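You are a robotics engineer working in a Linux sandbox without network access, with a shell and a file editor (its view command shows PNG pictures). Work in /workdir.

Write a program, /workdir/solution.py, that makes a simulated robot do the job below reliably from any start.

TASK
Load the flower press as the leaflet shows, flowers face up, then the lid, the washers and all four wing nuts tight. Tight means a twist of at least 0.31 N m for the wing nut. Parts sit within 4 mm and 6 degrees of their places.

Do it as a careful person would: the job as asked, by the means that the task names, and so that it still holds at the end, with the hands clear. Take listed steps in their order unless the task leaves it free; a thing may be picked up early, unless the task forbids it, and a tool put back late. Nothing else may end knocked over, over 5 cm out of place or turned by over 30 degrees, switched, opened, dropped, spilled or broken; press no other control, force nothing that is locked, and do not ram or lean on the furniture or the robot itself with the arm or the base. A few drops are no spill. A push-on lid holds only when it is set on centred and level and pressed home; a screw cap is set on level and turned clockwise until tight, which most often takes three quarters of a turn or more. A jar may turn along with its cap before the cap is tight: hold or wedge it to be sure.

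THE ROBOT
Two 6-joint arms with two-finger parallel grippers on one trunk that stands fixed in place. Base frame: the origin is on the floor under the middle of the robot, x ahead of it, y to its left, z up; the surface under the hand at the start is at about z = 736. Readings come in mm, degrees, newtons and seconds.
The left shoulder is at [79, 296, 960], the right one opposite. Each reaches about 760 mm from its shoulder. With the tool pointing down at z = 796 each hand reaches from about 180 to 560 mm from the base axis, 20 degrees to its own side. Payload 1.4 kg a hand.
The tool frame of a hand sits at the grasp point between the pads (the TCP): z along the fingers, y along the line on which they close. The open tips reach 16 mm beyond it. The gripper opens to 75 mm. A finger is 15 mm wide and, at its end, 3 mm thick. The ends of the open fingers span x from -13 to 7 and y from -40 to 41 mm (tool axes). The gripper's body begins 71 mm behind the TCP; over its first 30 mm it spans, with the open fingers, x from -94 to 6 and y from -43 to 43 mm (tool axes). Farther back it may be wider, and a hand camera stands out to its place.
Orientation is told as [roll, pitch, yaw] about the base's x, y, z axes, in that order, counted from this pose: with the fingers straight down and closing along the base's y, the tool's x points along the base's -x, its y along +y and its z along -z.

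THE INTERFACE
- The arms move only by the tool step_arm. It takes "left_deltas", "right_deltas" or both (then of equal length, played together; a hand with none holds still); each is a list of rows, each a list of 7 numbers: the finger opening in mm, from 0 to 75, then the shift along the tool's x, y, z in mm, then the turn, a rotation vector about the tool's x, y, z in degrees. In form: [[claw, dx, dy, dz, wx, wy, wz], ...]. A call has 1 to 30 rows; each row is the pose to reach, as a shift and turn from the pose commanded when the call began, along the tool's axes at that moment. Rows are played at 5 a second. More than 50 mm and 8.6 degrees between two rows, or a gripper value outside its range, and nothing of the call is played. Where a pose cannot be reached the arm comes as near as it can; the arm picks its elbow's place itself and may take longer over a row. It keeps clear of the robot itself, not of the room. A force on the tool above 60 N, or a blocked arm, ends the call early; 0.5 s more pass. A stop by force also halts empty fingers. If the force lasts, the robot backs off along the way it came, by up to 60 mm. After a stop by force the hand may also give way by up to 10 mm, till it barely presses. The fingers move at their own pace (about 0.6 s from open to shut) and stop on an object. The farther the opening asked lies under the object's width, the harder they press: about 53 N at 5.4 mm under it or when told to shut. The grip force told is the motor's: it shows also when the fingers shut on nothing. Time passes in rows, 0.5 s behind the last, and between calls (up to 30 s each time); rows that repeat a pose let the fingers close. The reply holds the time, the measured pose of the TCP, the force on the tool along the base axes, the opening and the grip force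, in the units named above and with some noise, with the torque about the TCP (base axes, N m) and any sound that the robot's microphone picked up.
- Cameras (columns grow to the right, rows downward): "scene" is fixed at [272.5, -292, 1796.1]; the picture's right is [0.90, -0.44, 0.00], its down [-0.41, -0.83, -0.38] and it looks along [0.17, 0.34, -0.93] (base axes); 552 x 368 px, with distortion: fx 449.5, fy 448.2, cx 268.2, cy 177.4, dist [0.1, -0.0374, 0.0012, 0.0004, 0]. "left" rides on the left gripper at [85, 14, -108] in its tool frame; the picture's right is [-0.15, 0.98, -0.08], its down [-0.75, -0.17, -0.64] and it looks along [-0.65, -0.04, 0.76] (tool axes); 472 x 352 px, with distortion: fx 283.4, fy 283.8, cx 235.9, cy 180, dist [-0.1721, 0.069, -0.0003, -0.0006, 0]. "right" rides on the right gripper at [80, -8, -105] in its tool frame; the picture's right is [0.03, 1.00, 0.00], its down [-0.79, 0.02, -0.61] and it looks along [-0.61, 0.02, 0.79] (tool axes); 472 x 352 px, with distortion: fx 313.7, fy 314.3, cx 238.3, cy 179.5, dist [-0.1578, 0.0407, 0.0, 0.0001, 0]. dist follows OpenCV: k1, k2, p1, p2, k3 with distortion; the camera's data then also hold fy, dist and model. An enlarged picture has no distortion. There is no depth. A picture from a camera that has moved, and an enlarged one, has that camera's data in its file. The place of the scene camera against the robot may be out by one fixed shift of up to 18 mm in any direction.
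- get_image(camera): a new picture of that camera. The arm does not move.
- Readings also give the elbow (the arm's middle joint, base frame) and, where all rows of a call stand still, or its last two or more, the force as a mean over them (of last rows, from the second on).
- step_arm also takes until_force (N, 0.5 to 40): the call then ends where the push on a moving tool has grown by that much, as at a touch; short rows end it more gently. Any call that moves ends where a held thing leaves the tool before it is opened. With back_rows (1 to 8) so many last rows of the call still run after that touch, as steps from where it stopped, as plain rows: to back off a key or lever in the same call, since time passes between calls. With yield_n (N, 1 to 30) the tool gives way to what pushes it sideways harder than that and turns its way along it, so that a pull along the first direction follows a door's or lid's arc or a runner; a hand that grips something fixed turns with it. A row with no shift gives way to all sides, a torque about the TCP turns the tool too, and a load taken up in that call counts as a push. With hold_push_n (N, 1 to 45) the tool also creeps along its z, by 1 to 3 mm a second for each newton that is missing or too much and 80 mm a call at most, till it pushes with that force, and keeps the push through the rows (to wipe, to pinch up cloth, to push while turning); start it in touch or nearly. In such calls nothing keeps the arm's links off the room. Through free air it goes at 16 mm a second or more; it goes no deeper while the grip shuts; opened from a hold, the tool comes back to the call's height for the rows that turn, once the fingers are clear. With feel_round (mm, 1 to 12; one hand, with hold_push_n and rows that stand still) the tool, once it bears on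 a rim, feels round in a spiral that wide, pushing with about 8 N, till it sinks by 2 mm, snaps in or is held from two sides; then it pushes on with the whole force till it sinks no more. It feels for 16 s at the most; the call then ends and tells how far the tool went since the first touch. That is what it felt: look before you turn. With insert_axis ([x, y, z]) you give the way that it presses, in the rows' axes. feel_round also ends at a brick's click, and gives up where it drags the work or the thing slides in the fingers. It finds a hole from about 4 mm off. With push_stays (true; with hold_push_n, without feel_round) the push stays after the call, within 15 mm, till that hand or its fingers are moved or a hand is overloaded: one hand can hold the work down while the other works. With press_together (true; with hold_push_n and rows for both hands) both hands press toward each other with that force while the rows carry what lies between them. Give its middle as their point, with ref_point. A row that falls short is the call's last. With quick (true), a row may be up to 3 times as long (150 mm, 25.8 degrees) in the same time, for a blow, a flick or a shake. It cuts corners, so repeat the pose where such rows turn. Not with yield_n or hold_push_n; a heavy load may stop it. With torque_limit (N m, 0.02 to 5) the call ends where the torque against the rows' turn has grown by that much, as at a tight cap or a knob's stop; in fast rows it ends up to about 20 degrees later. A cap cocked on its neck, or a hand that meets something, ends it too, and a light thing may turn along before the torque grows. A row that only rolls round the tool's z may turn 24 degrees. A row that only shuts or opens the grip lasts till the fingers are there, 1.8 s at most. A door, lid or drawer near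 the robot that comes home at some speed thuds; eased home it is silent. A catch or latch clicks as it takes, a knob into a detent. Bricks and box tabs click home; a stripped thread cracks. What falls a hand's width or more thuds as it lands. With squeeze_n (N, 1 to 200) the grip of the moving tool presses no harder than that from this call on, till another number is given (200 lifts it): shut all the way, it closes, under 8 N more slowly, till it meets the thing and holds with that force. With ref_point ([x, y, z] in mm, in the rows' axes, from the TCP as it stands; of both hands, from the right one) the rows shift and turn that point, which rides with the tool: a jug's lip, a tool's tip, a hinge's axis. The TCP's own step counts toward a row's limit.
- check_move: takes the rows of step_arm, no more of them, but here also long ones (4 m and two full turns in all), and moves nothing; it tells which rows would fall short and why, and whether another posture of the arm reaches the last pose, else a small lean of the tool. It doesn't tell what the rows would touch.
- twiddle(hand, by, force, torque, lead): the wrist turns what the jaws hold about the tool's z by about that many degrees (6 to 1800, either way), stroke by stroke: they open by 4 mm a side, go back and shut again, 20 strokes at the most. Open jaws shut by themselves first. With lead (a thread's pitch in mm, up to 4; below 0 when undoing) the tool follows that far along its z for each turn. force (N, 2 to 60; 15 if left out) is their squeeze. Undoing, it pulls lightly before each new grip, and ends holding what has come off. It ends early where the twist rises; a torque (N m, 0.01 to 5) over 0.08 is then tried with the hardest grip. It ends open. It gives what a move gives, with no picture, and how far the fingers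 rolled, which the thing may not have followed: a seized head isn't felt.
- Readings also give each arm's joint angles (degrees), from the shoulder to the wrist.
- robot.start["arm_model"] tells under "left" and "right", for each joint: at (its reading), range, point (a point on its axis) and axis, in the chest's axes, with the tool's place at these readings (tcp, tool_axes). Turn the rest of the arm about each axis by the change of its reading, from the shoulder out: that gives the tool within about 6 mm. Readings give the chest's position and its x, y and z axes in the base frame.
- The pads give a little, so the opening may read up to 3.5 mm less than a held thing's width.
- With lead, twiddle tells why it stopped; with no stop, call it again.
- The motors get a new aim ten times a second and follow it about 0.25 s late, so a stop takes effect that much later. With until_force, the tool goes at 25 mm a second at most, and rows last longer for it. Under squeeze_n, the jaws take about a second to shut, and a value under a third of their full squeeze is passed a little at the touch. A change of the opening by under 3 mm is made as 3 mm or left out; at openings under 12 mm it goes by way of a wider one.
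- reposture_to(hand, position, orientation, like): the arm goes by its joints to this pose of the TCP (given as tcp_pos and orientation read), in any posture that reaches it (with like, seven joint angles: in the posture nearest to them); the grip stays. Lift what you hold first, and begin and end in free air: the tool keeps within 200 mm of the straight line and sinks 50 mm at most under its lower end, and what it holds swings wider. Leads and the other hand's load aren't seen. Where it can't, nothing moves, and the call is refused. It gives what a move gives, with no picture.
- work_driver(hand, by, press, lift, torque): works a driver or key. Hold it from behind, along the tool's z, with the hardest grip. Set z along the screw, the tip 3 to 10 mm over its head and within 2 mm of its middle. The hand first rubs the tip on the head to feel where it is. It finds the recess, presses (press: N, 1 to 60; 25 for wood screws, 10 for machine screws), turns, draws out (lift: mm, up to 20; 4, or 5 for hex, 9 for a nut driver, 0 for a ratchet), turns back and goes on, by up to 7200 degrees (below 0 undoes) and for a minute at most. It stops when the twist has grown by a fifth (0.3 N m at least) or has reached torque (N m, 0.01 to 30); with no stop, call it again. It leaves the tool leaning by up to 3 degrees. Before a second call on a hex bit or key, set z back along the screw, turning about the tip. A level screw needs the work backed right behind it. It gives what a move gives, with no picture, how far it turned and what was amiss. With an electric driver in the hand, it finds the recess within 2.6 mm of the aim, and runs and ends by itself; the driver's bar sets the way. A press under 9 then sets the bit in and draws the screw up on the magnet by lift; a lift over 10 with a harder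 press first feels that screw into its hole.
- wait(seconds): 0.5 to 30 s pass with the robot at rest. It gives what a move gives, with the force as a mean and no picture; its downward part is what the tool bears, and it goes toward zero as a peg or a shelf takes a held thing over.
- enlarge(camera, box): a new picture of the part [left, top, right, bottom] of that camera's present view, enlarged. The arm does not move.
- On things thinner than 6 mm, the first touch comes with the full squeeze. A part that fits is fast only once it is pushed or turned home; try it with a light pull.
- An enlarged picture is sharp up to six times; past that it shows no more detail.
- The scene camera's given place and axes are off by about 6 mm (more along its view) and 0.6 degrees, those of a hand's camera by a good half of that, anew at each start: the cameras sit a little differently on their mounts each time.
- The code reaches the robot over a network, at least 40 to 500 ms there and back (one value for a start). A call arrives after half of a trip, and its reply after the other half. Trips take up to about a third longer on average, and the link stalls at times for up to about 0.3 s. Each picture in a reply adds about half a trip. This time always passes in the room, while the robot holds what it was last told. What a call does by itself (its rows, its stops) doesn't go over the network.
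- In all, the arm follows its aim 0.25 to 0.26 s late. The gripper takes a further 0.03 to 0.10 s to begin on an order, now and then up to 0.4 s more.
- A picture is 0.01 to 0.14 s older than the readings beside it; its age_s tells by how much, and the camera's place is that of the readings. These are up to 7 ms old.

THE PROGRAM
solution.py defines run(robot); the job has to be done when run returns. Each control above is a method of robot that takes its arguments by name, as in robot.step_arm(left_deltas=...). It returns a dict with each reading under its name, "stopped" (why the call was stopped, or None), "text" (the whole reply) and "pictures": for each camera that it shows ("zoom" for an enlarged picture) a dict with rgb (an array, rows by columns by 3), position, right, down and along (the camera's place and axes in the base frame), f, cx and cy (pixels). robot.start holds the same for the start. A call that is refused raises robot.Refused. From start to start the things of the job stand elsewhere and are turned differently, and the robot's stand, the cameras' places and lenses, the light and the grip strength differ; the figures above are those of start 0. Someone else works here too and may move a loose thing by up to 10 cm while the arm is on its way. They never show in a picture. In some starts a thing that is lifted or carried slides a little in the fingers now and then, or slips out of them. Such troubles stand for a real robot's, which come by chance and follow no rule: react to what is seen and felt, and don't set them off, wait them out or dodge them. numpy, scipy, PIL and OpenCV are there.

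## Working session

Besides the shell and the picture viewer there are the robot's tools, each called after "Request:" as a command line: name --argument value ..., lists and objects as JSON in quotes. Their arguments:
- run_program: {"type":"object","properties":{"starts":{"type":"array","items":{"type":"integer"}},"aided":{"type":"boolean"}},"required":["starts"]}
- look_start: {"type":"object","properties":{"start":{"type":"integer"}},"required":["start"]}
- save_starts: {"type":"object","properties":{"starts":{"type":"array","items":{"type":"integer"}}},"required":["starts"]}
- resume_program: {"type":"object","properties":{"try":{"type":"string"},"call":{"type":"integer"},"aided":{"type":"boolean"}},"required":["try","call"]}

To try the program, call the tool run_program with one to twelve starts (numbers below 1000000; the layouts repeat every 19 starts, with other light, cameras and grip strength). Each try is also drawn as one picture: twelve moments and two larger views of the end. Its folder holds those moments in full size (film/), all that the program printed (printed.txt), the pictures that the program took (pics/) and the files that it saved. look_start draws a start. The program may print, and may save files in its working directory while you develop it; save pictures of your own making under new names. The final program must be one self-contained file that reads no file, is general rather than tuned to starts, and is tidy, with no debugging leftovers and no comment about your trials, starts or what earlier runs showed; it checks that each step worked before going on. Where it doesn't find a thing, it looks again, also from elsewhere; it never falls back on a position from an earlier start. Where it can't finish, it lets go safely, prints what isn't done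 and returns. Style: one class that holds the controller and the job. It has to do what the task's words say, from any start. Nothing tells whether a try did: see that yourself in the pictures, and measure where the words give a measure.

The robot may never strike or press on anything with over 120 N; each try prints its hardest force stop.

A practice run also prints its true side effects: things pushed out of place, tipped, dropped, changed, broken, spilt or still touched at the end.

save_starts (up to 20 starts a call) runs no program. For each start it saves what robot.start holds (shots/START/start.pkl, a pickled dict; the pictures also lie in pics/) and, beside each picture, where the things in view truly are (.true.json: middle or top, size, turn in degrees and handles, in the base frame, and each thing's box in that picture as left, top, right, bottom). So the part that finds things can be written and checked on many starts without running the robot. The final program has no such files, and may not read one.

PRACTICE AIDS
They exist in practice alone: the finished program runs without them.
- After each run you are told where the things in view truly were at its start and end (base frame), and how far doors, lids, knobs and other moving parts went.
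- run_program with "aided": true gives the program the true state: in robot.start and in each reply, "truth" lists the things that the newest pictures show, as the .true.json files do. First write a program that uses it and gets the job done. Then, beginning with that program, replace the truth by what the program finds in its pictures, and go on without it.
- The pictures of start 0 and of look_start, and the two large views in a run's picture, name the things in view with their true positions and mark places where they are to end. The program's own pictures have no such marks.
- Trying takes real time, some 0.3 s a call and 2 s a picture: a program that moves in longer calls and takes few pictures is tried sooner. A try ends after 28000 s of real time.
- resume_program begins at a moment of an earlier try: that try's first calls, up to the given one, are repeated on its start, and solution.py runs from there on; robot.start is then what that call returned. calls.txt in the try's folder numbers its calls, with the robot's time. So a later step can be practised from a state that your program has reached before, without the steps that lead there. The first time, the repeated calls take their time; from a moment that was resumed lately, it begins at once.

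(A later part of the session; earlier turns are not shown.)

```bash
cd /workdir && cat src/80_load.py src/85_screw.py src/90_job.py
```

```text
    # ------------------------------------------------------------------ loading the press

    PROBES = [(0, 0), (0, 0), (1.2, 0), (-1.2, 0), (0, 1), (0, -1), (2.4, 0), (-2.4, 0)]

    def seats(self, kind, place, face):
        """The poses on the press in which a part may end; all flowers point the same way."""
        yaws = range(0, 360, 180 if kind in ("card", "lid") else 15)
        flowers = [part for part in self.fitted if part.face not in (None, "spacer")]
        if flowers and face not in (None, "spacer"):
            yaws = [bearing(flowers[0].seat[:, 0])]
        return [pose(spin(yaw), np.multiply(place, self.scale)) for yaw in yaws]

    def install(self, kind, place, face=None):
        """Fetches a part and sets it on the press, until it is seen to sit there."""
        def best_seat(arm, thing, grip):
            claw = {"card": 60, "lid": 36, "washer": 28, "nut": 18}[kind]
            tools = [shifted(self.press.frame @ seat @ inverse(grip), 7 * UP) for seat in seats]
            costs = [self.strain(arm, tool, claw, thing) for tool in tools]
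            return min(costs), seats[np.argmin(costs)]

        seats = self.seats(kind, place, face)
        for _ in range(6):
            arm = self.fetch(kind, face, lambda *how: best_seat(*how)[0])
            part = arm.held
            part.seat = best_seat(arm, part, part.grip)[1]
            if self.lower_onto_studs(arm, part):
                self.let_go(arm)
            elif self.opening(arm) > 1.5:
                self.put_down(arm, part.taken_at)
                continue
            else:
                self.let_go(arm)
            last = part.frame
            arrived = norm(gap(last, self.press.frame @ part.seat)[:2]) < 15
            if arrived and any(self.sits(arm, part, yaw) for yaw in (None, 0, 90)):
                self.forget(part)
                self.fitted.append(part)
                if kind == "lid":
                    on_top = [solid(apply(part.seat, piece.points * self.scale) / self.scale) for piece in part.parts]
                    self.press.parts = on_top + self.press.parts
                self.mark(face or kind)  # DEV
                return
            part.frame = last
            if not self.inspect(arm, part, 50):
                self.forget(part)
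        raise RuntimeError(f"the {face or kind} could not be set on the press")

    def lower_onto_studs(self, arm, part):
        """Threads the held part past the tips of the studs and dowels; tells whether it got to its seat."""
        release = part.seat[2, 3] + {"card": 4.5, "washer": 8.0}.get(part.kind, 0.0)
        gates = np.multiply([self.STUD_TOP] + [self.DOWEL_TOP] * (part.kind == "card"), self.scale)
        if not self.approach(arm, part, gates[0]):
            return False
        self.move(arm, self.over_seat(part, gates[0] + 10), step=5)
        for gate in gates:
            if not any(self.pass_gate(arm, part, gate, max(gate - 9, release), probe) for probe in self.PROBES):
                return False
        if release < gates[-1] - 10:
            self.bring(arm, part, release, 1.2)
        return True

    def approach(self, arm, part, height):
        """Carries the held part to where the press shows past it; tells whether both are seen there."""
        for _ in range(4):
            before = self.press.frame
            self.travel(arm, self.lookout(arm, part, height))
            part.frame = self.hand(arm) @ part.grip
            if not self.still_holds(arm):
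                return False
            if not self.see_press(self.look(arm)):
                self.find_press()
            elif norm(gap(self.press.frame, before)) < 6:
                self.press.sighted = self.press.frame
                return self.see_both(arm, part, height)
        return False

    def pass_gate(self, arm, part, gate, below, probe):
        """Lines the held part up over tips of a height and lowers it; tells whether it went past them."""
        aside = spin(bearing(self.hand(arm)[:, 0])) @ np.r_[probe, 0]
        for _ in range(5):
            if not self.still_holds(arm):
                return False
            self.bring(arm, part, gate + 2, 0.4, aside)
            if not self.see_both(arm, part, gate):
                return False
            off = gap(self.over_seat(part, gate + 2, aside) @ part.grip, part.frame)
            print('   off', off)  # DEV
            if norm(off[:2]) + abs(off[5]) * (part.kind in ("card", "lid")) < (0.9 if part.kind == "card" else 0.6):
                break
        self.bring(arm, part, max(gate - 1.5, below), 0.55, aside)
        self.bring(arm, part, below, 1.5, aside)
        if part.kind == "lid" and (self.hand(arm) - self.over_seat(part, below))[2, 3] > 5:
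            spiral = [aside + spin(45 * k)[:, 0] * (1 + k / 10) for k in range(25)]
            self.move(arm, *(self.over_seat(part, below, shift) for shift in spiral + [aside]))
            print('   stirred', gap(self.over_seat(part, below), self.hand(arm)))  # DEV
        if not self.see_both(arm, part, gate):
            return False
        corners = apply(inverse(self.press.frame) @ part.frame, part.parts[0].points * [1, 1, 0] * part.scale)
        height = corners[:, 2].max() if part.kind == "card" else corners[:, 2].mean()
        print('  gate %.1f %.1f' % (height - gate, below - gate), gap(inverse(self.press.frame) @ part.frame, part.seat), self.ft(arm), self.n)  # DEV
        if height < max(gate - 4, below + 2.5):
            return True
        self.bring(arm, part, gate + 4, 2, aside)
        return False

    def over_seat(self, part, height, aside=(0, 0, 0)):
        """The tool's pose that has the held part at a height above the press's foot."""
        frame = shifted(self.press.frame @ part.seat, aside + UP * (height - part.seat[2, 3]))
        return frame @ inverse(part.grip)

    def bring(self, arm, part, height, within, aside=(0, 0, 0)):
        goal = self.over_seat(part, height, aside)
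        if norm(gap(goal, self.hand(arm))[:3]) > 5:
            self.move(arm, goal, step=2.5)
        angle = within * np.array([1.5, 1.5, 0.8]) if part.kind in ("card", "lid") else 2.5
        ok = self.settle(arm, goal, part.grip[:3, 3], (within, within, max(within, 0.8)), angle, int(1.7 / within ** 2) + 1)
        print('   bring %.1f' % height, ok, gap(goal @ part.grip, self.hand(arm) @ part.grip), self.n)  # DEV

    def lookout(self, arm, part, height):
        """A pose near the one over the seat from which the camera sees the studs past the held part."""
        studs = self.STUDS * self.scale if part.kind in ("card", "lid") else [part.seat[:2, 3]]
        marks = apply(self.press.frame, [(x + dx, y + dy, z * self.scale) for (x, y), dx, dy, z
                                         in product(studs, (-3, 3), (-3, 3), (60, 68, 75))])
        lens, choices = self.lenses[arm.name], []
        for x, y, z in product(*[(0, -12, 12, -40, 40, -60, 60)] * 2, (10, 22)) if part.kind != "card" else [(0, 0, 10)]:
            tool = self.over_seat(part, height + z, self.press.frame[:3, :3] @ [x, y, 0])
            view = Record(rgb=lens["rgb"], f=lens["f"], centre=np.array([lens["cx"], lens["cy"]]),
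                          frame=tool @ arm.mount, tool=tool, opening=self.opening(arm))
            part.frame = tool @ part.grip
            seen = self.in_sight(view, marks) & ~self.hides(part, view.frame[:3, 3], marks, 1)
            choices.append((seen.mean() - norm([x, y, z]) / 200 - (self.solve(arm, tool)[1] < 3), tool))
        return max(choices, key=lambda pair: pair[0])[1]

    def see_both(self, arm, part, height):
        """Measures the held part and the press in the same pictures; tells whether the part is still held."""
        large = part.kind in ("card", "lid")
        part.frame, target = self.hand(arm) @ part.grip, self.over_seat(part, height - 6) @ part.grip
        views = [self.look(arm, np.vstack([self.around(apply(frame, (x, 0, 0)), 40 if large else 20)
                                           for frame in (part.frame, target)])) for x in ((-55, 55) if large else (0,))]
        if not self.see_held(arm, views):
            return False
        if part.kind == "lid":
            self.press.frame = self.press.sighted
            self.fit(self.press, views + [self.look(arm)], [0.7, 0.7, 0.2, 0, 0, 0.3], 2.5)
        elif not self.see_press(self.look(arm)):
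            return False
        elif large:
            self.fit(self.press, views, [1, 1, 0.3, 0, 0, 0.7], 2)
        else:
            stud = self.make_thing("stud", self.press.frame @ pose(None, part.seat[:3, 3] * [1, 1, 0]))
            support = self.fit(stud, views, [0.6, 0.6, 0, 0, 0, 0], 2)
            print('   stud %.2f' % support, apply(inverse(self.press.frame), stud.frame[:3, 3])[:2] - part.seat[:2, 3], self.press.frame[2, 3] - self.table)  # DEV
            if support > 0.5:
                part.seat = pose(part.seat, [*apply(inverse(self.press.frame), stud.frame[:3, 3])[:2], part.seat[2, 3]])
        return True

    def see_press(self, view):
        """Follows the press in a wide picture; tells whether it is still about where it was."""
        last = self.press.frame
        if self.fit(self.press, [view], [3, 3, 1, 0, 0, 2], 6) > 0.72:
            return True
        self.press.frame = last
        return self.spot(self.press, [view])

    def sits(self, arm, part, yaw):
        """Whether a part that was let go lies on its seat, seen from where the hand is or with it at a yaw."""
        part.frame = self.press.frame @ part.seat
        if yaw is None:
            self.move(arm, self.raised(arm, self.hand(arm)))
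        else:
            self.peer(arm, self.middle(part), 240, yaw, 24)
        if not self.see_press(self.look(arm)):
            self.find_press()
        part.frame = seat = self.press.frame @ part.seat
        if part.kind == "nut":
            return self.see_nut(arm, part)
        view = self.close_up(arm, part, 12)
        support = self.fit(part, [view], [1.5, 1.5, 0.5, 1, 2, 2], 4)
        there = support > 0.55 and self.looks_right(part, view)
        print('   support %.2f' % support)  # DEV
        off = gap(part.frame, seat)
        print('  sits', there, off)  # DEV
        return there and norm(off[:3]) < 3.5 and lean(part.frame) < (9 if part.kind == "washer" else 3)
    # ------------------------------------------------------------------ turning the nuts

    # Heights of a nut when set on its stud, just short of its washer and home; the read twist to stop at, in N m.
    STARTED, SNUG, HOME, TIGHT = 65.0, 60.3, 59.0, 0.62

    def see_nut(self, arm, nut):
        """Measures a nut's turn, and its height against the stud's tip; tells whether it is on the stud."""
        nut.frame = self.press.frame @ nut.seat
        view, found = self.close_up(arm, nut, 6), []
        for yaw in sorted(range(-90, 90, 15), key=abs):
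            nut.frame = self.press.frame @ nut.seat @ pose(spin(yaw))
            found.append((self.fit(nut, [view], [1, 1, 0, 0, 0, 6], 3), nut.frame))
            if found[-1][0] > 0.82:
                break
        support, nut.frame = max(found, key=lambda pair: pair[0])
        if support < 0.68 or not self.looks_right(nut, view):
            print('   no nut %.2f' % support)  # DEV
            return False
        seen, stud = nut.frame, self.make_thing("stud", self.press.frame @ pose(None, nut.seat[:3, 3] * [1, 1, 0]))
        nut.seat = pose(inverse(self.press.frame) @ seen, np.minimum(nut.seat[:3, 3], self.STARTED * self.scale))
        nut.frame = self.press.frame @ nut.seat
        if self.fit(stud, [view], [0.7, 0.7, 0, 0, 0, 0], 1.5) < 0.5:
            print('   no tip')  # DEV
            return False
        ray = seen[:3, 3] + 9 * UP - view.frame[:3, 3]
        nut.frame = shifted(seen, ray * ((stud.frame - seen)[:2, 3] @ ray[:2]) / (ray[:2] @ ray[:2]))
        seat = inverse(self.press.frame) @ nut.frame
        print('   nut %.2f' % support, seat[:3, 3] / self.scale, '%.1f' % bearing(seat[:, 0]), 'press', self.press.frame[:3, 3], '%.1f' % bearing(self.press.frame[:, 0]), self.n)  # DEV
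        if norm(self.STUDS * self.scale - seat[:2, 3]).min() > 3:
            return False
        nut.seat = seat
        return True

    def astride(self, nut, yaw, height=0):
        """The tool's pose with a finger on either side of a nut's hub."""
        return self.aimed(apply(self.press.frame, nut.seat[:3, 3]) + height * UP, yaw, point=(0, 0, 18.5))

    def stroke(self, arm, nut):
        """The yaws at which a hand begins and ends a stroke on a nut."""
        yaws = bearing(self.press.frame[:3, 3] - arm.shoulder) + np.arange(135, -136, -3)
        yaws = [yaw for yaw in yaws if self.solve(arm, self.astride(nut, yaw))[1] > 8]
        if len(yaws) < 30:
            raise RuntimeError("the press has got out of the hands' reach")
        return yaws[0] - (yaws[0] - bearing((self.press.frame @ nut.seat)[:, 0])) % 180, yaws[-1]

    def wind(self, arm, start, goal, pace):
        """Link angles along a straight move in which the hand turns the way that its wrist allows."""
        facing = bearing(goal[:3, 3] - arm.shoulder)
        turn = wrap(bearing(-start[:, 0]) - facing) - wrap(bearing(-goal[:, 0]) - facing)
        back = np.r_[(start - goal)[:3, 3], 0, 0, turn]
        shares = np.linspace(1, 0, int(np.abs(back).max() / pace) + 2)[1:]
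        return [self.solve(arm, nudged(goal, back * share))[0] for share in shares]

    def brace(self, arm):
        """Holds shut fingers beside an end of the press, so that it cannot turn along with a nut."""
        frame = self.press.frame @ pose(spin(90 - 90 * arm.side * np.sign(self.press.frame[1, 0])))
        place = apply(frame, np.array([58, -48, 56]) * self.scale - [0, 4.5, 0])
        slant = np.clip(wrap(78 * arm.side - bearing(frame[:, 0])), -45, -3)
        goal = self.aimed(place, bearing(frame[:, 0]) + slant, -50, point=(7, 0, 16))
        if norm(gap(goal, self.hand(arm))[:3]) > 15:
            self.travel(arm, shifted(goal, -12 * frame[:3, 1]), 0)
        if norm(gap(goal, self.hand(arm))[:3]) > 3:
            self.move(arm, goal, step=3)

    def hover(self, arm, nut, braced):
        """Winds the open hand back above a nut and looks; returns the next stroke, or None if no nut is there."""
        for _ in range(6):
            if braced:
                self.brace(self.other(arm))
            elif not self.other(arm).parked:
                self.park(self.other(arm))
            first, last = self.stroke(arm, nut)
            here, above = self.hand(arm), self.astride(nut, first, 20)
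            if norm(gap(above, here)[:2]) < 75 and lean(here) > 170:
                lifted = shifted(here, UP * (above - here)[2, 3])
                self.drive(arm, self.line(arm, here, lifted, 10) + self.wind(arm, lifted, above, 20), 42)
            else:
                self.cross(arm, above, 42)
            if not (self.see_press(self.look(arm)) and self.see_nut(arm, nut)):
                self.find_press()
                self.shift_press(self.press_site(*self.FOR_TURNING))
                continue
            first += wrap(bearing(nut.frame[:, 0]) - first, 180)
            goal = self.astride(nut, first, 20)
            if norm(gap(goal, above)) < 12 and self.solve(arm, goal)[1] > 2:
                return first, last
        self.fitted = [part for part in self.fitted if part is not nut]
        return None

    def take_hub(self, arm, nut, yaw):
        """Grips a nut across its hub; tells whether the fingers are as far apart as the hub is wide."""
        self.move(arm, self.astride(nut, yaw, 17), self.astride(nut, yaw), step=6)
        self.settle(arm, self.astride(nut, yaw), (0, 0, 14), within=1.0, angle=2, tries=3)
        self.grip(arm, 0, squeeze_n=200)
        print('  hub', self.opening(arm), '%.0f' % yaw, self.n)  # DEV
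        return 11 < self.opening(arm) / self.scale < 15.5

    def turn_to(self, arm, nut, yaw, pace):
        """Turns the gripped nut until the hand is at a yaw; returns the twist that is felt then."""
        self.drive(arm, self.wind(arm, self.hand(arm), self.astride(nut, yaw), pace))
        nut.seat = pose(spin(yaw - bearing(self.press.frame[:, 0])), nut.seat[:3, 3])
        print('   turned %.0f' % yaw, gap(self.astride(nut, yaw), self.hand(arm)), self.opening(arm), self.ft(arm), self.hand(self.other(arm))[:2, 3])  # DEV
        return self.now[arm.name + "_ft_torque"][2]

    def run_down(self, arm, nut):
        """Screws a nut down until it is about to meet its washer."""
        for _ in range(30):
            stroke = self.hover(arm, nut, braced=False)
            if not stroke or nut.seat[2, 3] < self.SNUG * self.scale:
                return
            twist = self.take_hub(arm, nut, stroke[0]) and self.turn_to(arm, nut, stroke[1], 13)
            self.grip(arm, 42, 2)
            if twist > 0.22:
                return
        raise RuntimeError("a wing nut does not go down its stud")

    def lean_in(self, arm, twist):
        """Lets the hand on a nut and the one that braces take up a twist together."""
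        push = self.press.frame[:3, 1] * arm.side * np.sign(self.press.frame[1, 0]) * twist / 0.12
        rows = {}
        for each, load in ((arm, np.r_[push, -twist * UP]), (self.other(arm), np.r_[-push, 0, 0, 0])):
            q = self.joints_for(each, each.aim)[0] + self.effort(each, each.q, load - each.load)
            aim = self.chain(each, np.clip(q, *(each.range + [0.3, -0.3]).T))[0]
            rows[each.name + "_deltas"] = [self.row(each, each.claw, aim)]
            each.aim, each.load = aim, load
        if self.call("step_arm", quick=True, **rows)["stopped"]:
            for each in self.arms:
                self.anchor(each)

    def tighten(self, arm, nut):
        """Turns a nut on, in ever shorter steps, until its twist is well past what counts as tight."""
        twist = 0.0
        for _ in range(16):
            stroke = self.hover(arm, nut, braced=True)
            if not stroke:
                return
            if twist > self.TIGHT:
                nut.tight = nut.seat[2, 3] < (self.HOME + 1.5) * self.scale
                if nut.tight:
                    return
                twist = 0.0
            yaw, last = stroke
            gripped = self.take_hub(arm, nut, yaw)
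            while gripped and yaw > last and twist <= self.TIGHT:
                if twist - 0.2 > -arm.load[5]:
                    self.lean_in(arm, twist - 0.12)
                yaw = max(last, yaw - np.clip(80 * (self.TIGHT - twist), 7, 45))
                twist = self.turn_to(arm, nut, yaw, 7)
                self.tell(arm, nut)  # DEV
            self.lean_in(arm, 0.0)
            self.grip(arm, 42, 2)
        raise RuntimeError("a wing nut does not get tight")

    # ------------------------------------------------------------------ the job

    def get_to_know(self):
        self.faces = self.read_leaflet()
        for rows in ((490,), (330, 560)):
            if len(self.loose("tray")) < 2 or any(len(self.loose(kind)) < self.KIT[kind] for kind in list(self.KIT)[:4]):
                self.take_stock(["lid", "card", "base", "nut"], rows)
        if not self.loose("base") or len(self.loose("tray")) < 2:
            raise RuntimeError("the press and its two trays were not found")
        self.press = self.loose("base")[0]
        self.parts_tray, *_, self.card_tray = sorted(self.loose("tray"), key=lambda tray: tray.frame[1, 3])
        self.tray_home = self.card_tray.frame

    def arrange(self):
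        site = self.press_site(*self.FOR_LOADING)
        print('site', site[:2, 3], bearing(site[:, 0]))  # DEV
        self.shift_tray(self.card_tray, self.tray_berth(self.card_tray, site))
        for _ in range(3):
            self.shift_press(site)
            if self.measure_press():
                return
        raise RuntimeError("the press could not be measured")

    def load_cards(self):
        for number, face in enumerate(self.faces):
            if number >= len(self.on_press("card")):
                self.install("card", (0, 0, self.BOARD + number * self.CARD), face)
        self.shift_tray(self.card_tray, self.tray_home)

    def on_press(self, kind):
        return [part for part in self.fitted if part.kind == kind]

    def fill_studs(self, kind, height):
        """Sets a part of a kind on each stud that has none."""
        for stud in self.STUDS:
            if all(norm(part.seat[:2, 3] - stud) > 20 for part in self.on_press(kind)):
                self.install(kind, (*stud, height))

    def close_press(self):
        stack = self.BOARD + len(self.faces) * self.CARD
        if not self.on_press("lid"):  # DEV
          self.install("lid", (0, 0, stack))  # DEV
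        # FINAL self.install("lid", (0, 0, stack))
        self.fill_studs("washer", stack + self.LID)

    def nuts_of(self, arm):
        """The nuts on a hand's half of the press that are not yet tight."""
        return [nut for nut in self.on_press("nut")
                if nut.seat[0, 3] * self.press.frame[1, 0] * arm.side > 0 and not nut.tight]

    def fasten(self):
        """Sets the nuts on, runs them all down and then tightens them."""
        for _ in range(3):
            self.fill_studs("nut", self.STARTED)
            site = self.press_site(*self.FOR_TURNING)
            self.shift_press(site)
            for work, arm in ((self.run_down, self.right), (self.run_down, self.left),
                              (self.tighten, self.left), (self.tighten, self.right)):
                for nut in self.nuts_of(arm):
                    self.shift_press(site)
                    work(arm, nut)
                    self.mark(work.__name__)  # DEV
            if sum(nut.tight for nut in self.on_press("nut")) == len(self.STUDS):
                return
        raise RuntimeError("a wing nut does not stay on its stud")

    def withdraw(self):
        """Sets down what is still held and takes both hands clear."""
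        for arm in sorted(self.arms, key=lambda arm: (arm.held is not None, -lean(self.hand(arm)))):
            if arm.held:
                self.put_down(arm, arm.held.taken_at)
            elif arm.claw == 0 and self.opening(arm) > 1.2:
                self.let_go(arm)
            self.park(arm)

    def do_job(self):
        steps = [(self.calibrate, "measuring the arms"), (self.get_to_know, "finding the parts"),
                 (self.arrange, "bringing the work within reach"), (self.load_cards, "stacking the cards"),
                 (self.close_press, "putting on the lid and the washers"), (self.fasten, "tightening the wing nuts")]
        try:
            while steps:
                steps[0][0]()
                steps.pop(0)
            print("The press is loaded and its four wing nuts are tight.")
        except (RuntimeError, ValueError, self.robot.Refused) as trouble:
            print(f"Stopped because {trouble}. Not done: {', '.join(name for _, name in steps)}.")
        with suppress(self.robot.Refused):
            self.withdraw()


def run(robot):
    FlowerPress(robot).do_job()
```

```bash
cd /workdir && cat tmp/tw.py; python3 tmp/tw.py 029_start0 | cut -c1-220 | head -150
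```

```text
import sys,re
for run in sys.argv[1:]:
    print('==',run); line=''
    on=False
    for l in open(f'/workdir/runs/{run}/log.txt'):
        if l.startswith('  hub'): on=True
        m=re.match(r'   nut [\d.]+ \[(.*?)\] (\S+) press \[(.*?)\] (\S+) (\d+)',l)
        if m: z=m[1].split()[2]; py=m[4]; pp=[round(float(x)) for x in m[3].split()[:2]]; n=m[5]
        if not on: continue
        if m: line+=f'\n  z={z} p={pp},{py} n={n}'
        elif l.startswith('  hub'): line+=' hub '+l.split()[1]+' @'+l.split()[2]
        elif l.startswith('   turned'):
            g=re.findall(r'\[(.*?)\]',l); o=re.search(r'\] ([\d.]+) \[',l)[1]
            line+=' %s:%s'%(l.split()[1],g[1].split()[5])
        elif l.startswith('CK'): line+='\n'+l.strip()
        elif l.startswith('grasp base'): line+=' DRAG'
        elif 'no nut' in l or 'no tip' in l or l.startswith('  ['): line+=' '+l.strip()[:100]
    print(line)
== 029_start0
 hub 13.2 @-8 -80:0.08
  z=64.55 p=[342, -9],96.5 n=1261 hub 12.9 @101 -80:0.08
  z=64.19 p=[343, -11],95.1 n=1268 hub 13.2 @101 -80:0.05
  z=63.6 p=[344, -13],91.1 n=1277 hub 12.9 @101 -80:0.06
  z=63.01 p=[345, -15],89.6 n=1284 hub 13.4 @100 -81:0.08
  z=62.5 p=[346, -16],87.8 n=1292 hub 13.2 @99 -81:0.05
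  z=61.85 p=[347, -18],83.5 n=1299 hub 12.9 @100 -81:0.1
  z=61.54 p=[349, -20],79.7 n=1307 hub 12.6 @100 -82:0.09
  z=61.22 p=[350, -21],75.5 n=1317 hub 12.9 @100 -82:0.1
  z=60.61 p=[350, -21],74.2 n=1325 hub 12.9 @99 -82:0.08
  z=60.2 p=[349, -21],73.7 n=1333
CK run_down 1334 t=1746 real=2615 DRAG
  z=63.37 p=[342, -11],97.7 n=1355 hub 12.9 @7 -74:0.11
  z=64.27 p=[339, -11],95.8 n=1362 hub 12.9 @107 -74:0.06
  z=64.08 p=[339, -11],95.5 n=1369 hub 12.9 @107 -74:0.07
  z=63.58 p=[338, -11],94.5 n=1379 hub 12.9 @108 -74:0.05
  z=63.03 p=[338, -10],92.0 n=1387 hub 12.9 @108 -74:0.08
  z=62.36 p=[335, -9],90.0 n=1396 hub 12.9 @108 -74:0.06
  z=61.85 p=[333, -9],88.1 n=1404 hub 13.2 @108 -73:0.06
  z=61.46 p=[332, -8],87.0 n=1412 hub 12.9 @109 -73:0.11
  z=61.12 p=[332, -7],84.6 n=1419 hub 12.9 @109 -73:0.09
  z=60.59 p=[329, -6],82.6 n=1429 hub 12.9 @108 -73:0.09
  z=60.02 p=[328, -5],81.3 n=1436
CK run_down 1437 t=1918 real=2933 DRAG
  z=64.54 p=[341, -13],97.7 n=1460 hub 12.9 @-9 -165:0.09 DRAG
  z=64.28 p=[339, -32],97.4 n=1495
  z=64.32 p=[339, -30],97.5 n=1498 hub 13.2 @54 -167:0.11
  z=63.8 p=[339, -29],94.5 n=1506 hub 13.2 @14 -167:0.08
  z=63.34 p=[340, -28],91.3 n=1514 hub 13.2 @15 -167:0.07
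  z=62.73 p=[339, -27],89.1 n=1523 hub 12.9 @15 -164:0.09
  z=62.14 p=[340, -27],87.8 n=1532 hub 12.9 @19 -164:0.08
  z=61.69 p=[341, -26],87.4 n=1541 hub 13.2 @17 -163:0.07
  z=61.31 p=[341, -25],86.3 n=1550 hub 12.9 @19 -163:0.1
  z=60.69 p=[341, -25],84.7 n=1558 hub 13.2 @17 -163:0.09
  z=60.25 p=[339, -24],81.1 n=1568
CK run_down 1569 t=2145 real=3338 DRAG
  z=64.73 p=[345, -15],97.6 n=1590 hub 12.9 @-10 -156:0.03
  z=64.82 p=[344, -15],97.5 n=1598 hub 12.9 @25 -156:0.08
  z=64.16 p=[344, -13],92.5 n=1608 hub 13.2 @26 -156:0.08
  z=63.83 p=[347, -11],90.5 n=1616 hub 12.9 @26 -156:0.1
  z=63.25 p=[349, -9],87.7 n=1626 hub 12.9 @25 -155:0.1
  z=62.55 p=[352, -7],85.4 n=1634 hub 13.2 @27 -155:0.08
  z=62.13 p=[354, -7],83.5 n=1644 hub 12.9 @26 -154:0.07
  z=61.81 p=[358, -6],82.4 n=1652 hub 12.9 @27 -154:0.04
  z=61.9 p=[357, -6],79.8 n=1660 hub 4.5 @28
  z=61.43 p=[361, -4],79.4 n=1666 hub 12.6 @27 -154:0.06
  z=60.67 p=[365, -3],77.3 n=1674 hub 12.9 @28 -153:0.1
  z=60.25 p=[366, 0],71.5 n=1682
CK run_down 1683 t=2342 real=3681 DRAG
  z=60.36 p=[345, -7],98.6 n=1706 hub 12.6 @35 -10:0.02 -55:0.05 -100:0.06 -145:0.04 -164:0.12
  z=59.8 p=[346, -7],96.7 n=1725 hub 12.9 @18 -22:0.05 -67:0.08 -110:0.07 -154:0.17 -164:0.2
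  z=59.27 p=[349, -5],93.8 n=1744 hub 12.9 @18 -15:0.17 -51:0.21 -84:0.24 -114:0.27 -142:0.42 -158:0.77
  z=59.27 p=[353, -9],87.8 n=1767
  z=59.17 p=[353, -9],87.6 n=1771
CK tighten 1772 t=2474 real=4143 DRAG
  z=60.19 p=[339, -1],100.5 n=1796 hub 12.9 @56 11:0.08 -32:0.07 -76:0.04 -121:0.04 -155:0.1
  z=59.79 p=[342, 0],98.7 n=1814 hub 12.9 @26 -15:0.09 -58:0.1 -99:0.18 -135:0.19 -155:0.25
  z=59.33 p=[349, 1],90.8 n=1835
  z=59.23 p=[349, 1],90.9 n=1839 hub 12.9 @27 -2:0.31 -27:0.35 -49:0.37 -69:0.46 -81:0.66
  z=58.87 p=[351, 1],88.3 n=1860
  z=58.93 p=[351, 0],88.1 n=1863
CK tighten 1864 t=2607 real=4603 DRAG
  z=59.95 p=[338, 6],99.8 n=1892 hub 13.2 @125 80:0.02 35:0.08 -8:0.06 -53:0.07 -78:0.06
  z=59.46 p=[339, 6],101.4 n=1912 hub 13.2 @103 58:0.44 43:0.74
  z=59.48 p=[333, 18],86.3 n=1928
  z=59.35 p=[335, 16],85.9 n=1932
CK tighten 1933 t=2718 real=4866 DRAG
  z=59.95 p=[333, 2],99.1 n=1955 hub 12.9 @127 82:0.09 40:0.03 -5:0.05 -50:0.08 -72:0.
  z=59.47 p=[332, 3],98.1 n=1973 hub 12.9 @109 64:0.06 20:0.16 -17:0.2 -51:0.09 -72:0.28
  z=59.18 p=[325, 2],88.1 n=1991
  z=59.21 p=[326, 2],87.9 n=1995 hub 13.2 @118 91:0.31 66:0.34 43:0.41 27:0.43 11:0.51 3:0.68
  z=58.93 p=[324, 5],83.6 n=2019
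  z=59.03 p=[327, 3],82.9 n=2022
CK tighten 2023 t=2845 real=5244
CK STEP fasten 2024 t=2846 real=5245
```

```bash
cd /workdir && for d in runs/029_*; do echo $d; grep -E '^CK' $d/log.txt | awk '{printf "%s:%s/%s ", $2, $(NF-1), $NF}' | sed 's/t=//g; s/real=//g' | cut -c1-900; echo; grep -E 'Error|SUCCESS' $d/log.txt | tail -1; done
```

```text
runs/029_start0
STEP:8/5 STEP:147/137 STEP:322/341 spacer:389/457 daisy:451/573 spacer:515/699 pansy:604/874 spacer:685/1046 fern:765/1183 spacer:822/1299 STEP:864/1349 lid:920/1441 washer:1033/1594 washer:1080/1667 washer:1128/1754 washer:1172/1818 STEP:1173/1819 nut:1221/1902 nut:1327/2028 nut:1440/2152 nut:1565/2288 run_down:1746/2615 run_down:1918/2933 run_down:2145/3338 run_down:2342/3681 tighten:2474/4143 tighten:2607/4603 tighten:2718/4866 tighten:2845/5244 STEP:2846/5245 

SUCCESS
runs/029_start10
STEP:174/230 STEP:348/431 STEP:496/597 spacer:591/756 daisy:672/903 spacer:748/1049 pansy:840/1188 spacer:931/1365 fern:1010/1502 spacer:1107/1653 STEP:1164/1716 lid:1243/1827 washer:1606/2171 washer:1663/2246 washer:1723/2321 washer:1857/2455 STEP:1858/2456 nut:1918/2523 nut:1974/2588 nut:2194/2851 nut:2300/2965 run_down:2542/3366 run_down:2775/3782 run_down:3068/4303 run_down:3320/4721 tighten:3492/5334 fail:3586/5611 

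KeyError: 'dev budget'
runs/029_start11
STEP:160/231 STEP:367/474 STEP:510/639 spacer:597/796 daisy:682/966 spacer:773/1112 pansy:881/1308 spacer:960/1459 fern:1072/1658 spacer:1145/1773 STEP:1196/1826 lid:1271/1936 washer:1606/2258 washer:1667/2327 washer:1739/2430 washer:2144/2779 STEP:2146/2780 nut:2194/2837 nut:2274/2935 nut:2369/3068 nut:2417/3127 run_down:2631/3503 run_down:2863/3903 run_down:3174/4487 run_down:3482/5031 fail:3604/5607 

KeyError: 'dev budget'
runs/029_start12
STEP:143/275 STEP:297/453 STEP:457/649 spacer:527/750 daisy:591/860 spacer:648/959 pansy:704/1040 spacer:762/1125 fern:823/1238 spacer:891/1354 STEP:937/1415 lid:1022/1549 washer:1132/1685 washer:1187/1766 washer:1240/1841 washer:1298/1939 STEP:1299/1940 nut:1342/1995 nut:1408/2066 nut:1486/2154 nut:1660/2388 fail:1848/2696 

RuntimeError: the press could not be slid within reach
runs/029_start13
STEP:153/263 STEP:308/441 STEP:595/782 spacer:669/929 daisy:740/1038 spacer:813/1172 pansy:885/1305 spacer:966/1462 fern:1045/1598 spacer:1134/1749 STEP:1187/1808 lid:1261/1916 washer:1395/2062 washer:1452/2137 washer:1529/2278 fail:2336/2980 

RuntimeError: no washer could be found
runs/029_start14
STEP:142/259 STEP:284/428 STEP:529/716 spacer:717/1057 daisy:892/1433 spacer:982/1596 fern:1117/1862 spacer:1275/2100 pansy:1376/2246 spacer:1503/2437 STEP:1646/2575 lid:1932/2920 washer:2295/3326 washer:2431/3510 fail:3082/4054 

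RuntimeError: no washer could be found
runs/029_start15
STEP:137/262 STEP:278/428 STEP:444/632 spacer:516/762 daisy:578/893 spacer:637/994 fern:694/1087 spacer:762/1222 fail:963/1442 

RuntimeError: no pansy could be found
runs/029_start16
STEP:161/207 STEP:344/426 STEP:520/630 spacer:603/777 daisy:675/911 spacer:754/1049 fern:837/1194 spacer:939/1381 pansy:1007/1508 spacer:1191/1834 STEP:1239/1889 lid:1311/1982 washer:1477/2158 fail:2082/3263 

KeyError: 'dev budget'
runs/029_start17
STEP:161/274 STEP:320/460 STEP:591/780 spacer:678/957 daisy:761/1092 spacer:835/1234 fail:1098/1516 

RuntimeError: no fern could be picked up
runs/029_start18
STEP:144/241 STEP:293/415 STEP:453/605 spacer:514/713 daisy:579/832 spacer:644/975 fern:710/1076 spacer:798/1248 pansy:860/1359 spacer:945/1514 STEP:986/1561 lid:1051/1655 washer:1181/1823 washer:1237/1910 washer:1288/1994 washer:1336/2057 STEP:1337/2058 nut:1388/2120 nut:1441/2184 nut:1491/2253 nut:1571/2334 fail:1652/2515 

RuntimeError: the press has got out of the hands' reach
runs/029_start7
STEP:135/266 STEP:274/429 STEP:425/615 spacer:496/721 daisy:546/811 spacer:603/926 pansy:657/1003 spacer:709/1078 fern:750/1149 spacer:802/1231 STEP:841/1278 lid:928/1438 washer:1039/1587 washer:1086/1664 washer:1135/1742 fail:1836/2844 

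KeyError: 'dev budget'
runs/029_start9
STEP:151/264 STEP:299/436 STEP:480/641 spacer:550/762 daisy:617/897 spacer:686/1029 fern:746/1121 spacer:804/1232 pansy:856/1322 spacer:912/1428 STEP:955/1477 lid:1018/1571 washer:1314/1898 washer:1362/1964 washer:1415/2037 washer:1511/2142 STEP:1512/2143 nut:1562/2212 nut:1608/2270 nut:1657/2334 nut:1707/2401 run_down:1985/2868 run_down:2238/3305 run_down:2826/4396 run_down:3083/4847 tighten:3209/5297 fail:3307/5623 

KeyError: 'dev budget'
```

```bash
cd /workdir && python3 tmp/tw.py 029_start9 029_start10 029_start11 | cut -c1-170 | head -230
```

```text
== 029_start9
 hub 12.4 @-28 -76:0.05
  z=66.85 p=[359, -11],108.5 n=1194 hub 12.4 @105 -76:0.09
  z=66.33 p=[360, -13],106.6 n=1204 hub 12.4 @105 -76:0.06
  z=65.82 p=[360, -14],105.4 n=1212 hub 12.4 @104 -76:0.08
  z=65.29 p=[361, -16],103.3 n=1220 hub 12.4 @104 -76:0.
  z=64.78 p=[363, -17],100.6 n=1230 hub 12.4 @104 -77:0.09
  z=64.29 p=[368, -16],91.6 n=1238 hub 12.4 @104 -77:0.08
  z=63.81 p=[371, -17],86.5 n=1248 hub 12.2 @104 -77:0.07
  z=63.25 p=[372, -19],85.1 n=1258 hub 12.4 @104 -78:0.08
  z=62.77 p=[375, -20],78.6 n=1266 hub 12.2 @103 -78:0.05
  z=62.19 p=[376, -22],77.3 n=1273 hub 12.1 @103 -78:0.06
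  z=61.74 p=[377, -25],72.7 n=1282 hub 12.5 @103 -79:0.05
  z=61.43 p=[377, -25],70.9 n=1290 hub 12.4 @102 -79:0.1
  z=60.93 p=[377, -25],68.7 n=1298 hub 12.2 @102 -79:0.07
  z=60.37 p=[377, -25],67.6 n=1306 hub 12.2 @102 -79:0.05
  z=59.78 p=[377, -27],66.9 n=1314
CK run_down 1315 t=1985 real=2868 DRAG
  z=66.79 p=[363, -11],109.0 n=1335 hub 12.4 @3 -73:0.09
  z=66.71 p=[361, -11],106.6 n=1343 hub 12.4 @108 -73:0.06
  z=66.28 p=[359, -12],104.5 n=1351 hub 12.4 @108 -73:0.11
  z=65.75 p=[358, -13],103.2 n=1359 hub 12.2 @109 -73:0.09
  z=65.24 p=[358, -14],103.1 n=1367 hub 12.2 @109 -73:0.08
  z=64.69 p=[356, -14],99.9 n=1375 hub 12.4 @109 -73:0.07
  z=64.2 p=[358, -17],94.2 n=1384 hub 12.4 @108 -73:0.08
  z=63.68 p=[357, -18],93.7 n=1392 hub 12.4 @109 -74:0.04
  z=63.21 p=[356, -17],91.8 n=1401 hub 12.2 @108 -73:0.04
  z=62.67 p=[355, -18],90.8 n=1409 hub 12.4 @108 -73:0.03
  z=61.97 p=[354, -19],88.8 n=1417 hub 12.4 @109 -73:0.06
  z=61.59 p=[354, -19],87.7 n=1425 hub 12.2 @108 -70:0.05
  z=61.27 p=[352, -20],85.3 n=1433 hub 12.1 @111 -70:0.05
  z=60.65 p=[352, -20],83.6 n=1441 hub 12.2 @112 -70:0.05
  z=60.19 p=[351, -21],82.8 n=1449
CK run_down 1450 t=2238 real=3305 DRAG
  z=66.79 p=[364, -11],108.7 n=1471 hub 12.0 @2 -160:0.01 DRAG
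  z=66.57 p=[358, -19],108.6 n=1504 hub 11.5 @32 -161:0.04 DRAG
  z=66.11 p=[351, -25],108.7 n=1539
  z=66.15 p=[351, -24],108.8 n=1542 hub 12.4 @-92 -162:0.05
  z=65.92 p=[341, -28],97.8 n=1549 hub 12.4 @19 -162:0.05 DRAG
  z=65.61 p=[351, -25],108.6 n=1580
  z=65.55 p=[350, -25],108.5 n=1583 hub 12.2 @55 -162:0.05
  z=64.75 p=[345, -25],104.4 n=1591 hub 12.1 @20 -162:0.05
  z=64.35 p=[326, -34],84.7 n=1598
  z=63.95 p=[328, -33],85.0 n=1601 hub 11.8 @7 -162:0.09 DRAG
  z=63.76 p=[356, -19],110.1 n=1632 hub 15.6 @46
  z=63.96 p=[355, -20],110.1 n=1639 hub 11.8 @50 -161:0.06
  z=63.31 p=[335, -29],87.0 n=1647
  z=63.41 p=[335, -30],87.0 n=1650 hub 12.7 @37 -161:0.
  z=62.88 p=[318, -29],70.5 n=1660
  z=62.79 p=[319, -28],70.8 n=1663 hub 12.0 @11 -163:0.06
  z=62.23 p=[308, -26],59.4 n=1670 hub 12.4 @28 -163:0.04
  z=61.79 p=[297, -21],51.2 n=1677 hub 12.4 @19 -161:0.1
  z=61.53 p=[282, -15],37.2 n=1685
  z=61.51 p=[283, -14],37.4 n=1688 hub 12.1 @14 -163:0.04 no nut 0.58 DRAG
  z=61.12 p=[358, -11],108.2 n=1724 hub 11.8 @-86 -160:0.07
  z=60.98 p=[341, -19],88.3 n=1731 hub 11.6 @17 -160:0.04
  z=60.36 p=[330, -18],76.1 n=1738 hub 12.0 @26 -160:0.08
  z=59.94 p=[327, -16],74.5 n=1746
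CK run_down 1747 t=2826 real=4396 DRAG
  z=67.01 p=[363, -18],108.7 n=1772 hub 12.0 @17 -154:0.07
  z=66.6 p=[364, -16],111.2 n=1780 hub 11.9 @27 -154:0.07
  z=66.02 p=[367, -13],112.2 n=1790 hub 12.1 @27 -154:0.08
  z=65.49 p=[370, -9],113.7 n=1797 hub 12.1 @28 -154:0.07
  z=64.97 p=[373, -5],115.4 n=1804 hub 12.4 @29 -153:0.07
  z=64.41 p=[377, 0],118.2 n=1812 hub 12.2 @29 -152:0.02
  z=63.76 p=[378, 3],120.0 n=1820 hub 12.4 @29 -151:0.08
  z=63.49 p=[381, 8],121.4 n=1827 hub 12.2 @31 -151:0.04
  z=62.76 p=[384, 13],123.9 n=1835 hub 12.1 @30 -150:0.05
  z=62.17 p=[384, 17],122.2 n=1842 hub 12.2 @31 -150:0.06
  z=61.77 p=[384, 20],119.7 n=1849 hub 12.4 @32 -149:0.04
  z=61.36 p=[386, 25],119.6 n=1857 hub 12.1 @33 -149:0.09
  z=60.88 p=[386, 28],117.0 n=1864 hub 12.2 @33 -148:0.08
  z=60.37 p=[386, 31],117.2 n=1871 hub 12.2 @34 -148:0.11
  z=59.9 p=[388, 35],117.5 n=1878
CK run_down 1879 t=3083 real=4847 DRAG
  z=59.95 p=[366, 1],110.5 n=1901
  z=59.86 p=[366, 1],110.7 n=1904 hub 12.2 @-108 -153:0.03 -158:0.06
  z=59.82 p=[364, 0],109.6 n=1915 hub 12.2 @21 -24:0.16 -61:0.18 -96:0.25 -126:0.27 -154:0.3 -158:0.2
  z=59.48 p=[364, -1],108.5 n=1937 hub 12.2 @23 -11:0.32 -35:0.3 -60:0.29 -87:0.42 -103:0.74
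  z=58.98 p=[374, -5],98.1 n=1957
  z=59. p=[373, -7],97.7 n=1960
CK tighten 1961 t=3209 real=5297 DRAG
  z=59.85 p=[359, -4],110.5 n=1987 hub 12.1 @27 -18:0.08 -61:0.07 -105:0.09 -147:0.17 -153:0.19
  z=59.5 p=[359, -4],107.2 n=2005 hub 12.4 @28 -7:0.26 -35:0.25 -65:0.33 -88:0.39
CK fail 2017 t=3307 real=5623
== 029_start10
 hub 13.2 @107 -76:0.04
  z=64.87 p=[359, -14],106.0 n=1354 hub 12.8 @103 -76:0.05
  z=64.3 p=[361, -16],104.0 n=1362 hub 13.2 @104 -76:0.06
  z=63.86 p=[366, -19],98.4 n=1370 hub 12.8 @104 -77:0.09
  z=63.4 p=[369, -21],96.3 n=1378 hub 12.8 @103 -77:0.08
  z=62.91 p=[374, -22],88.4 n=1388 hub 12.8 @102 -78:0.09
  z=62.36 p=[380, -24],80.3 n=1396 hub 12.8 @102 -79:0.06
  z=61.94 p=[383, -26],74.7 n=1404 hub 12.8 @102 -79:0.06
  z=61.54 p=[386, -31],70.6 n=1413 hub 12.4 @101 -80:0.07
  z=61. p=[390, -35],65.8 n=1422 hub 12.8 @101 -81:0.1
  z=60.46 p=[392, -38],61.1 n=1430 hub 13.2 @100 -81:0.05
  z=60. p=[394, -39],57.6 n=1438
CK run_down 1439 t=2542 real=3366 DRAG
  z=65.23 p=[361, -13],108.2 n=1460 hub 12.8 @3 -76:0.07
  z=65.14 p=[359, -14],106.2 n=1468 hub 12.8 @104 -76:0.07
  z=64.6 p=[362, -17],103.9 n=1476 hub 12.8 @105 -76:0.04
  z=64.05 p=[363, -23],99.5 n=1484 hub 12.8 @105 -77:0.06
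  z=63.6 p=[363, -25],98.6 n=1492 hub 12.8 @104 -75:0.05
  z=63.18 p=[369, -32],89.2 n=1500 hub 12.8 @106 -75:0.07
  z=62.59 p=[370, -37],85.9 n=1508 hub 12.8 @106 -76:0.06
  z=62.11 p=[365, -40],86.6 n=1516 hub 12.8 @106 -77:0.07
  z=61.68 p=[366, -42],85.3 n=1524 hub 13.2 @104 -77:0.05
  z=61.27 p=[370, -51],78.0 n=1532 hub 12.8 @105 -77:0.09
  z=60.73 p=[376, -63],65.9 n=1540 hub 12.8 @105 -78:0.08
  z=60.26 p=[376, -67],62.0 n=1548
CK run_down 1549 t=2775 real=3782 DRAG
  z=65.29 p=[361, -14],107.5 n=1571 hub 12.8 @0 -163:0.07 no nut 0.53 DRAG
  z=64.84 p=[359, -21],107.6 n=1604
  z=64.88 p=[358, -21],107.5 n=1607
  z=64.89 p=[359, -22],107.7 n=1610
  z=64.97 p=[358, -21],107.6 n=1613 hub 12.4 @51 -164:0.12
  z=64.13 p=[358, -22],106.7 n=1621 hub 12.8 @16 -164:0.05
  z=63.85 p=[351, -26],98.7 n=1630 hub 12.8 @17 -164:0.05
  z=63.23 p=[350, -26],98.8 n=1638 hub 12.4 @17 -165:0.05
  z=62.82 p=[343, -30],90.9 n=1646 hub 12.8 @16 -165:0.11
  z=62.09 p=[343, -30],90.7 n=1654 hub 12.8 @16 -163:0.1
  z=61.7 p=[343, -30],89.0 n=1663 hub 12.8 @18 -163:0.1
  z=61.36 p=[343, -30],88.5 n=1671 hub 12.8 @18 -163:0.1
  z=60.92 p=[344, -29],87.6 n=1679 hub 12.8 @18 -163:0.09
  z=60.28 p=[344, -29],87.3 n=1687
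CK run_down 1688 t=3068 real=4303 DRAG
  z=65.52 p=[360, -21],108.5 n=1712 hub 12.8 @18 -155:0.07
  z=64.96 p=[362, -20],108.5 n=1721 hub 12.4 @26 -155:0.05
  z=64.39 p=[363, -19],106.7 n=1729 hub 12.4 @27 -155:0.1
  z=64.03 p=[364, -18],105.6 n=1737 hub 12.4 @27 -154:0.05
  z=63.53 p=[364, -16],104.4 n=1745 hub 12.4 @27 -154:0.07
  z=63.05 p=[365, -16],103.0 n=1753 hub 12.8 @27 -154:0.06
  z=62.55 p=[366, -15],101.6 n=1761 hub 12.8 @27 -154:0.06
  z=61.93 p=[367, -13],101.2 n=1770 hub 12.8 @27 -154:0.04
  z=61.56 p=[367, -10],100.3 n=1780 hub 12.8 @28 -154:0.08
  z=61.08 p=[368, -9],99.5 n=1788 hub 12.8 @28 -153:0.07
  z=60.55 p=[368, -7],98.7 n=1797 hub 12.8 @28 -153:0.08
  z=59.98 p=[369, -5],97.2 n=1807
CK run_down 1808 t=3320 real=4721 DRAG
  z=60.38 p=[360, -5],108.8 n=1830 hub 12.8 @40 -5:0.03 -50:0.06 -95:0.1 -136:0.05 -163:0.1
  z=59.88 p=[358, -5],106.8 n=1850 hub 12.8 @19 -23:0.04 -68:0.07 -112:0.22 -144:0.21 -163:0.2
  z=59.26 p=[360, -5],104.5 n=1870 hub 12.8 @19 -14:0.26 -43:0.28 -70:0.33 -93:0.32 -117:0.36 -138:0.5 -148:0.85
  z=59.2 p=[363, -9],96.3 n=1896
  z=59.15 p=[363, -9],96.3 n=1900
CK tighten 1901 t=3492 real=5334 DRAG
  z=59.91 p=[360, -9],108.8 n=1923 hub 12.0 @40 -5:0.06 -50:0.06 -94:0.09 -137:0.15 -154:0.08
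  z=59.5 p=[361, -11],104.9 n=1943
CK fail 1947 t=3586 real=5611
== 029_start11
 hub 12.2 @85 -76:0.11
  z=64.3 p=[329, -9],96.8 n=1542 hub 12.2 @106 -76:0.12
  z=63.78 p=[330, -9],94.5 n=1550 hub 12.2 @105 -76:0.06
  z=63.42 p=[332, -8],88.1 n=1560 hub 12.2 @106 -76:0.06
  z=62.94 p=[332, -7],85.5 n=1568 hub 12.2 @105 -76:0.07
  z=62.24 p=[334, -7],81.2 n=1575 hub 12.2 @105 -76:0.08
  z=61.92 p=[335, -8],76.7 n=1584 hub 12.3 @104 -76:0.07
  z=61.5 p=[337, -7],73.2 n=1593 hub 12.0 @104 -76:0.07
  z=61.01 p=[338, -6],71.1 n=1603 hub 12.2 @105 -76:0.11
  z=60.66 p=[346, -7],58.8 n=1612 hub 12.0 @104 -76:0.07
  z=60.1 p=[346, -7],57.4 n=1621
CK run_down 1622 t=2631 real=3503 DRAG
  z=64.79 p=[336, -5],99.2 n=1645 hub 12.0 @23 -73:0.11
  z=64.6 p=[349, -17],77.4 n=1654 hub 12.2 @109 -73:0.06
  z=64.11 p=[349, -17],75.5 n=1662 hub 12.2 @108 -73:0.11
  z=63.66 p=[348, -17],73.2 n=1671 hub 12.3 @108 -73:0.03
  z=63.17 p=[348, -18],71.8 n=1679 hub 12.3 @108 -73:0.09
  z=62.52 p=[347, -17],71.4 n=1688 hub 12.0 @108 -73:0.06
  z=62.08 p=[350, -20],66.3 n=1697 hub 12.2 @109 -72:0.04
  z=61.67 p=[350, -20],65.0 n=1706 hub 12.0 @109 -73:0.1
  z=61.23 p=[349, -20],63.5 n=1716 hub 12.2 @109 -73:0.05
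  z=60.8 p=[348, -21],59.6 n=1724 hub 12.0 @109 -70:0.13
  z=60.38 p=[348, -20],58.4 n=1732 hub 12.0 @111 -70:0.14
  z=59.83 p=[347, -21],59.3 n=1741
CK run_down 1742 t=2863 real=3903 DRAG
  z=64.64 p=[335, -9],98.8 n=1771 hub 12.3 @7 -162:0.07
  z=64.15 p=[330, -12],92.4 n=1781 hub 12.2 @19 -162:0.07
  z=63.83 p=[327, -14],88.3 n=1791 hub 12.2 @19 -163:0.09
  z=63.43 p=[326, -15],84.5 n=1800 hub 12.2 @19 -164:0.06
  z=62.9 p=[323, -17],77.2 n=1809 hub 12.2 @17 -164:0.08
  z=62.21 p=[323, -19],76.6 n=1818 hub 12.3 @18 -161:0.04
  z=61.8 p=[324, -20],74.2 n=1826 hub 12.2 @20 -161:0.07
  z=61.41 p=[324, -21],70.8 n=1835 hub 12.3 @21 -162:0.06 DRAG
  z=61.04 p=[331, -19],97.9 n=1870
  z=61.07 p=[331, -19],98.0 n=1873 hub 12.0 @-106 -164:0.06
  z=60.89 p=[330, -20],94.8 n=1883 hub 12.2 @17 -164:0.09
  z=60.39 p=[328, -21],93.9 n=1892 hub 12.0 @18 -164:0.07
  z=59.89 p=[320, -25],87.0 n=1900
CK run_down 1901 t=3174 real=4487 DRAG
  z=64.78 p=[331, -22],98.5 n=1923 hub 12.0 @-8 -158:0.09
  z=64.32 p=[328, -20],93.7 n=1932 hub 12.2 @24 -158:0.06
  z=63.88 p=[310, -5],64.2 n=1942 hub 12.0 @20 -158:0.04
  z=63.6 p=[312, -6],62.1 n=1952 hub 12.0 @26 -159:0.12
  z=63.18 p=[307, 10],41.9 n=1961 hub 12.3 @22 -159:0.1 DRAG
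  z=62.48 p=[330, -3],-78.9 n=2002
  z=62.63 p=[327, -4],-79.1 n=2005 hub 12.2 @-45 -168:0.13
  z=62.1 p=[326, -7],-77.1 n=2015 hub 12.2 @12 -169:0.05
  z=61.68 p=[322, -11],-76.2 n=2025 hub 12.3 @12 -169:0.09
  z=61.27 p=[321, -16],-78.5 n=2035 hub 12.3 @12 -170:0.1
  z=60.7 p=[320, -17],-81.6 n=2044 hub 12.0 @10 -170:0.08
  z=60.21 p=[320, -20],-82.8 n=2054
CK run_down 2055 t=3482 real=5031
  z=60.1 p=[320, -20],-82.4 n=2061 hub 12.0 @-37 -82:0.02 -120:0.11
  z=59.8 p=[322, -19],-82.4 n=2075 hub 12.2 @62 21:0.03 -24:0.08 -67:0.14 -105:0.22 -120:0.21
  z=59.37 p=[325, -23],-84.7 n=2097 hub 12.2 @63 30:0.22 -2:0.25 -32:0.27 -60:0.32 -84:0.37 -104:0.48 -115:0.76
  z=59.37 p=[335, -33],-95.3 n=2124
CK fail 2126 t=3604 real=5607
```

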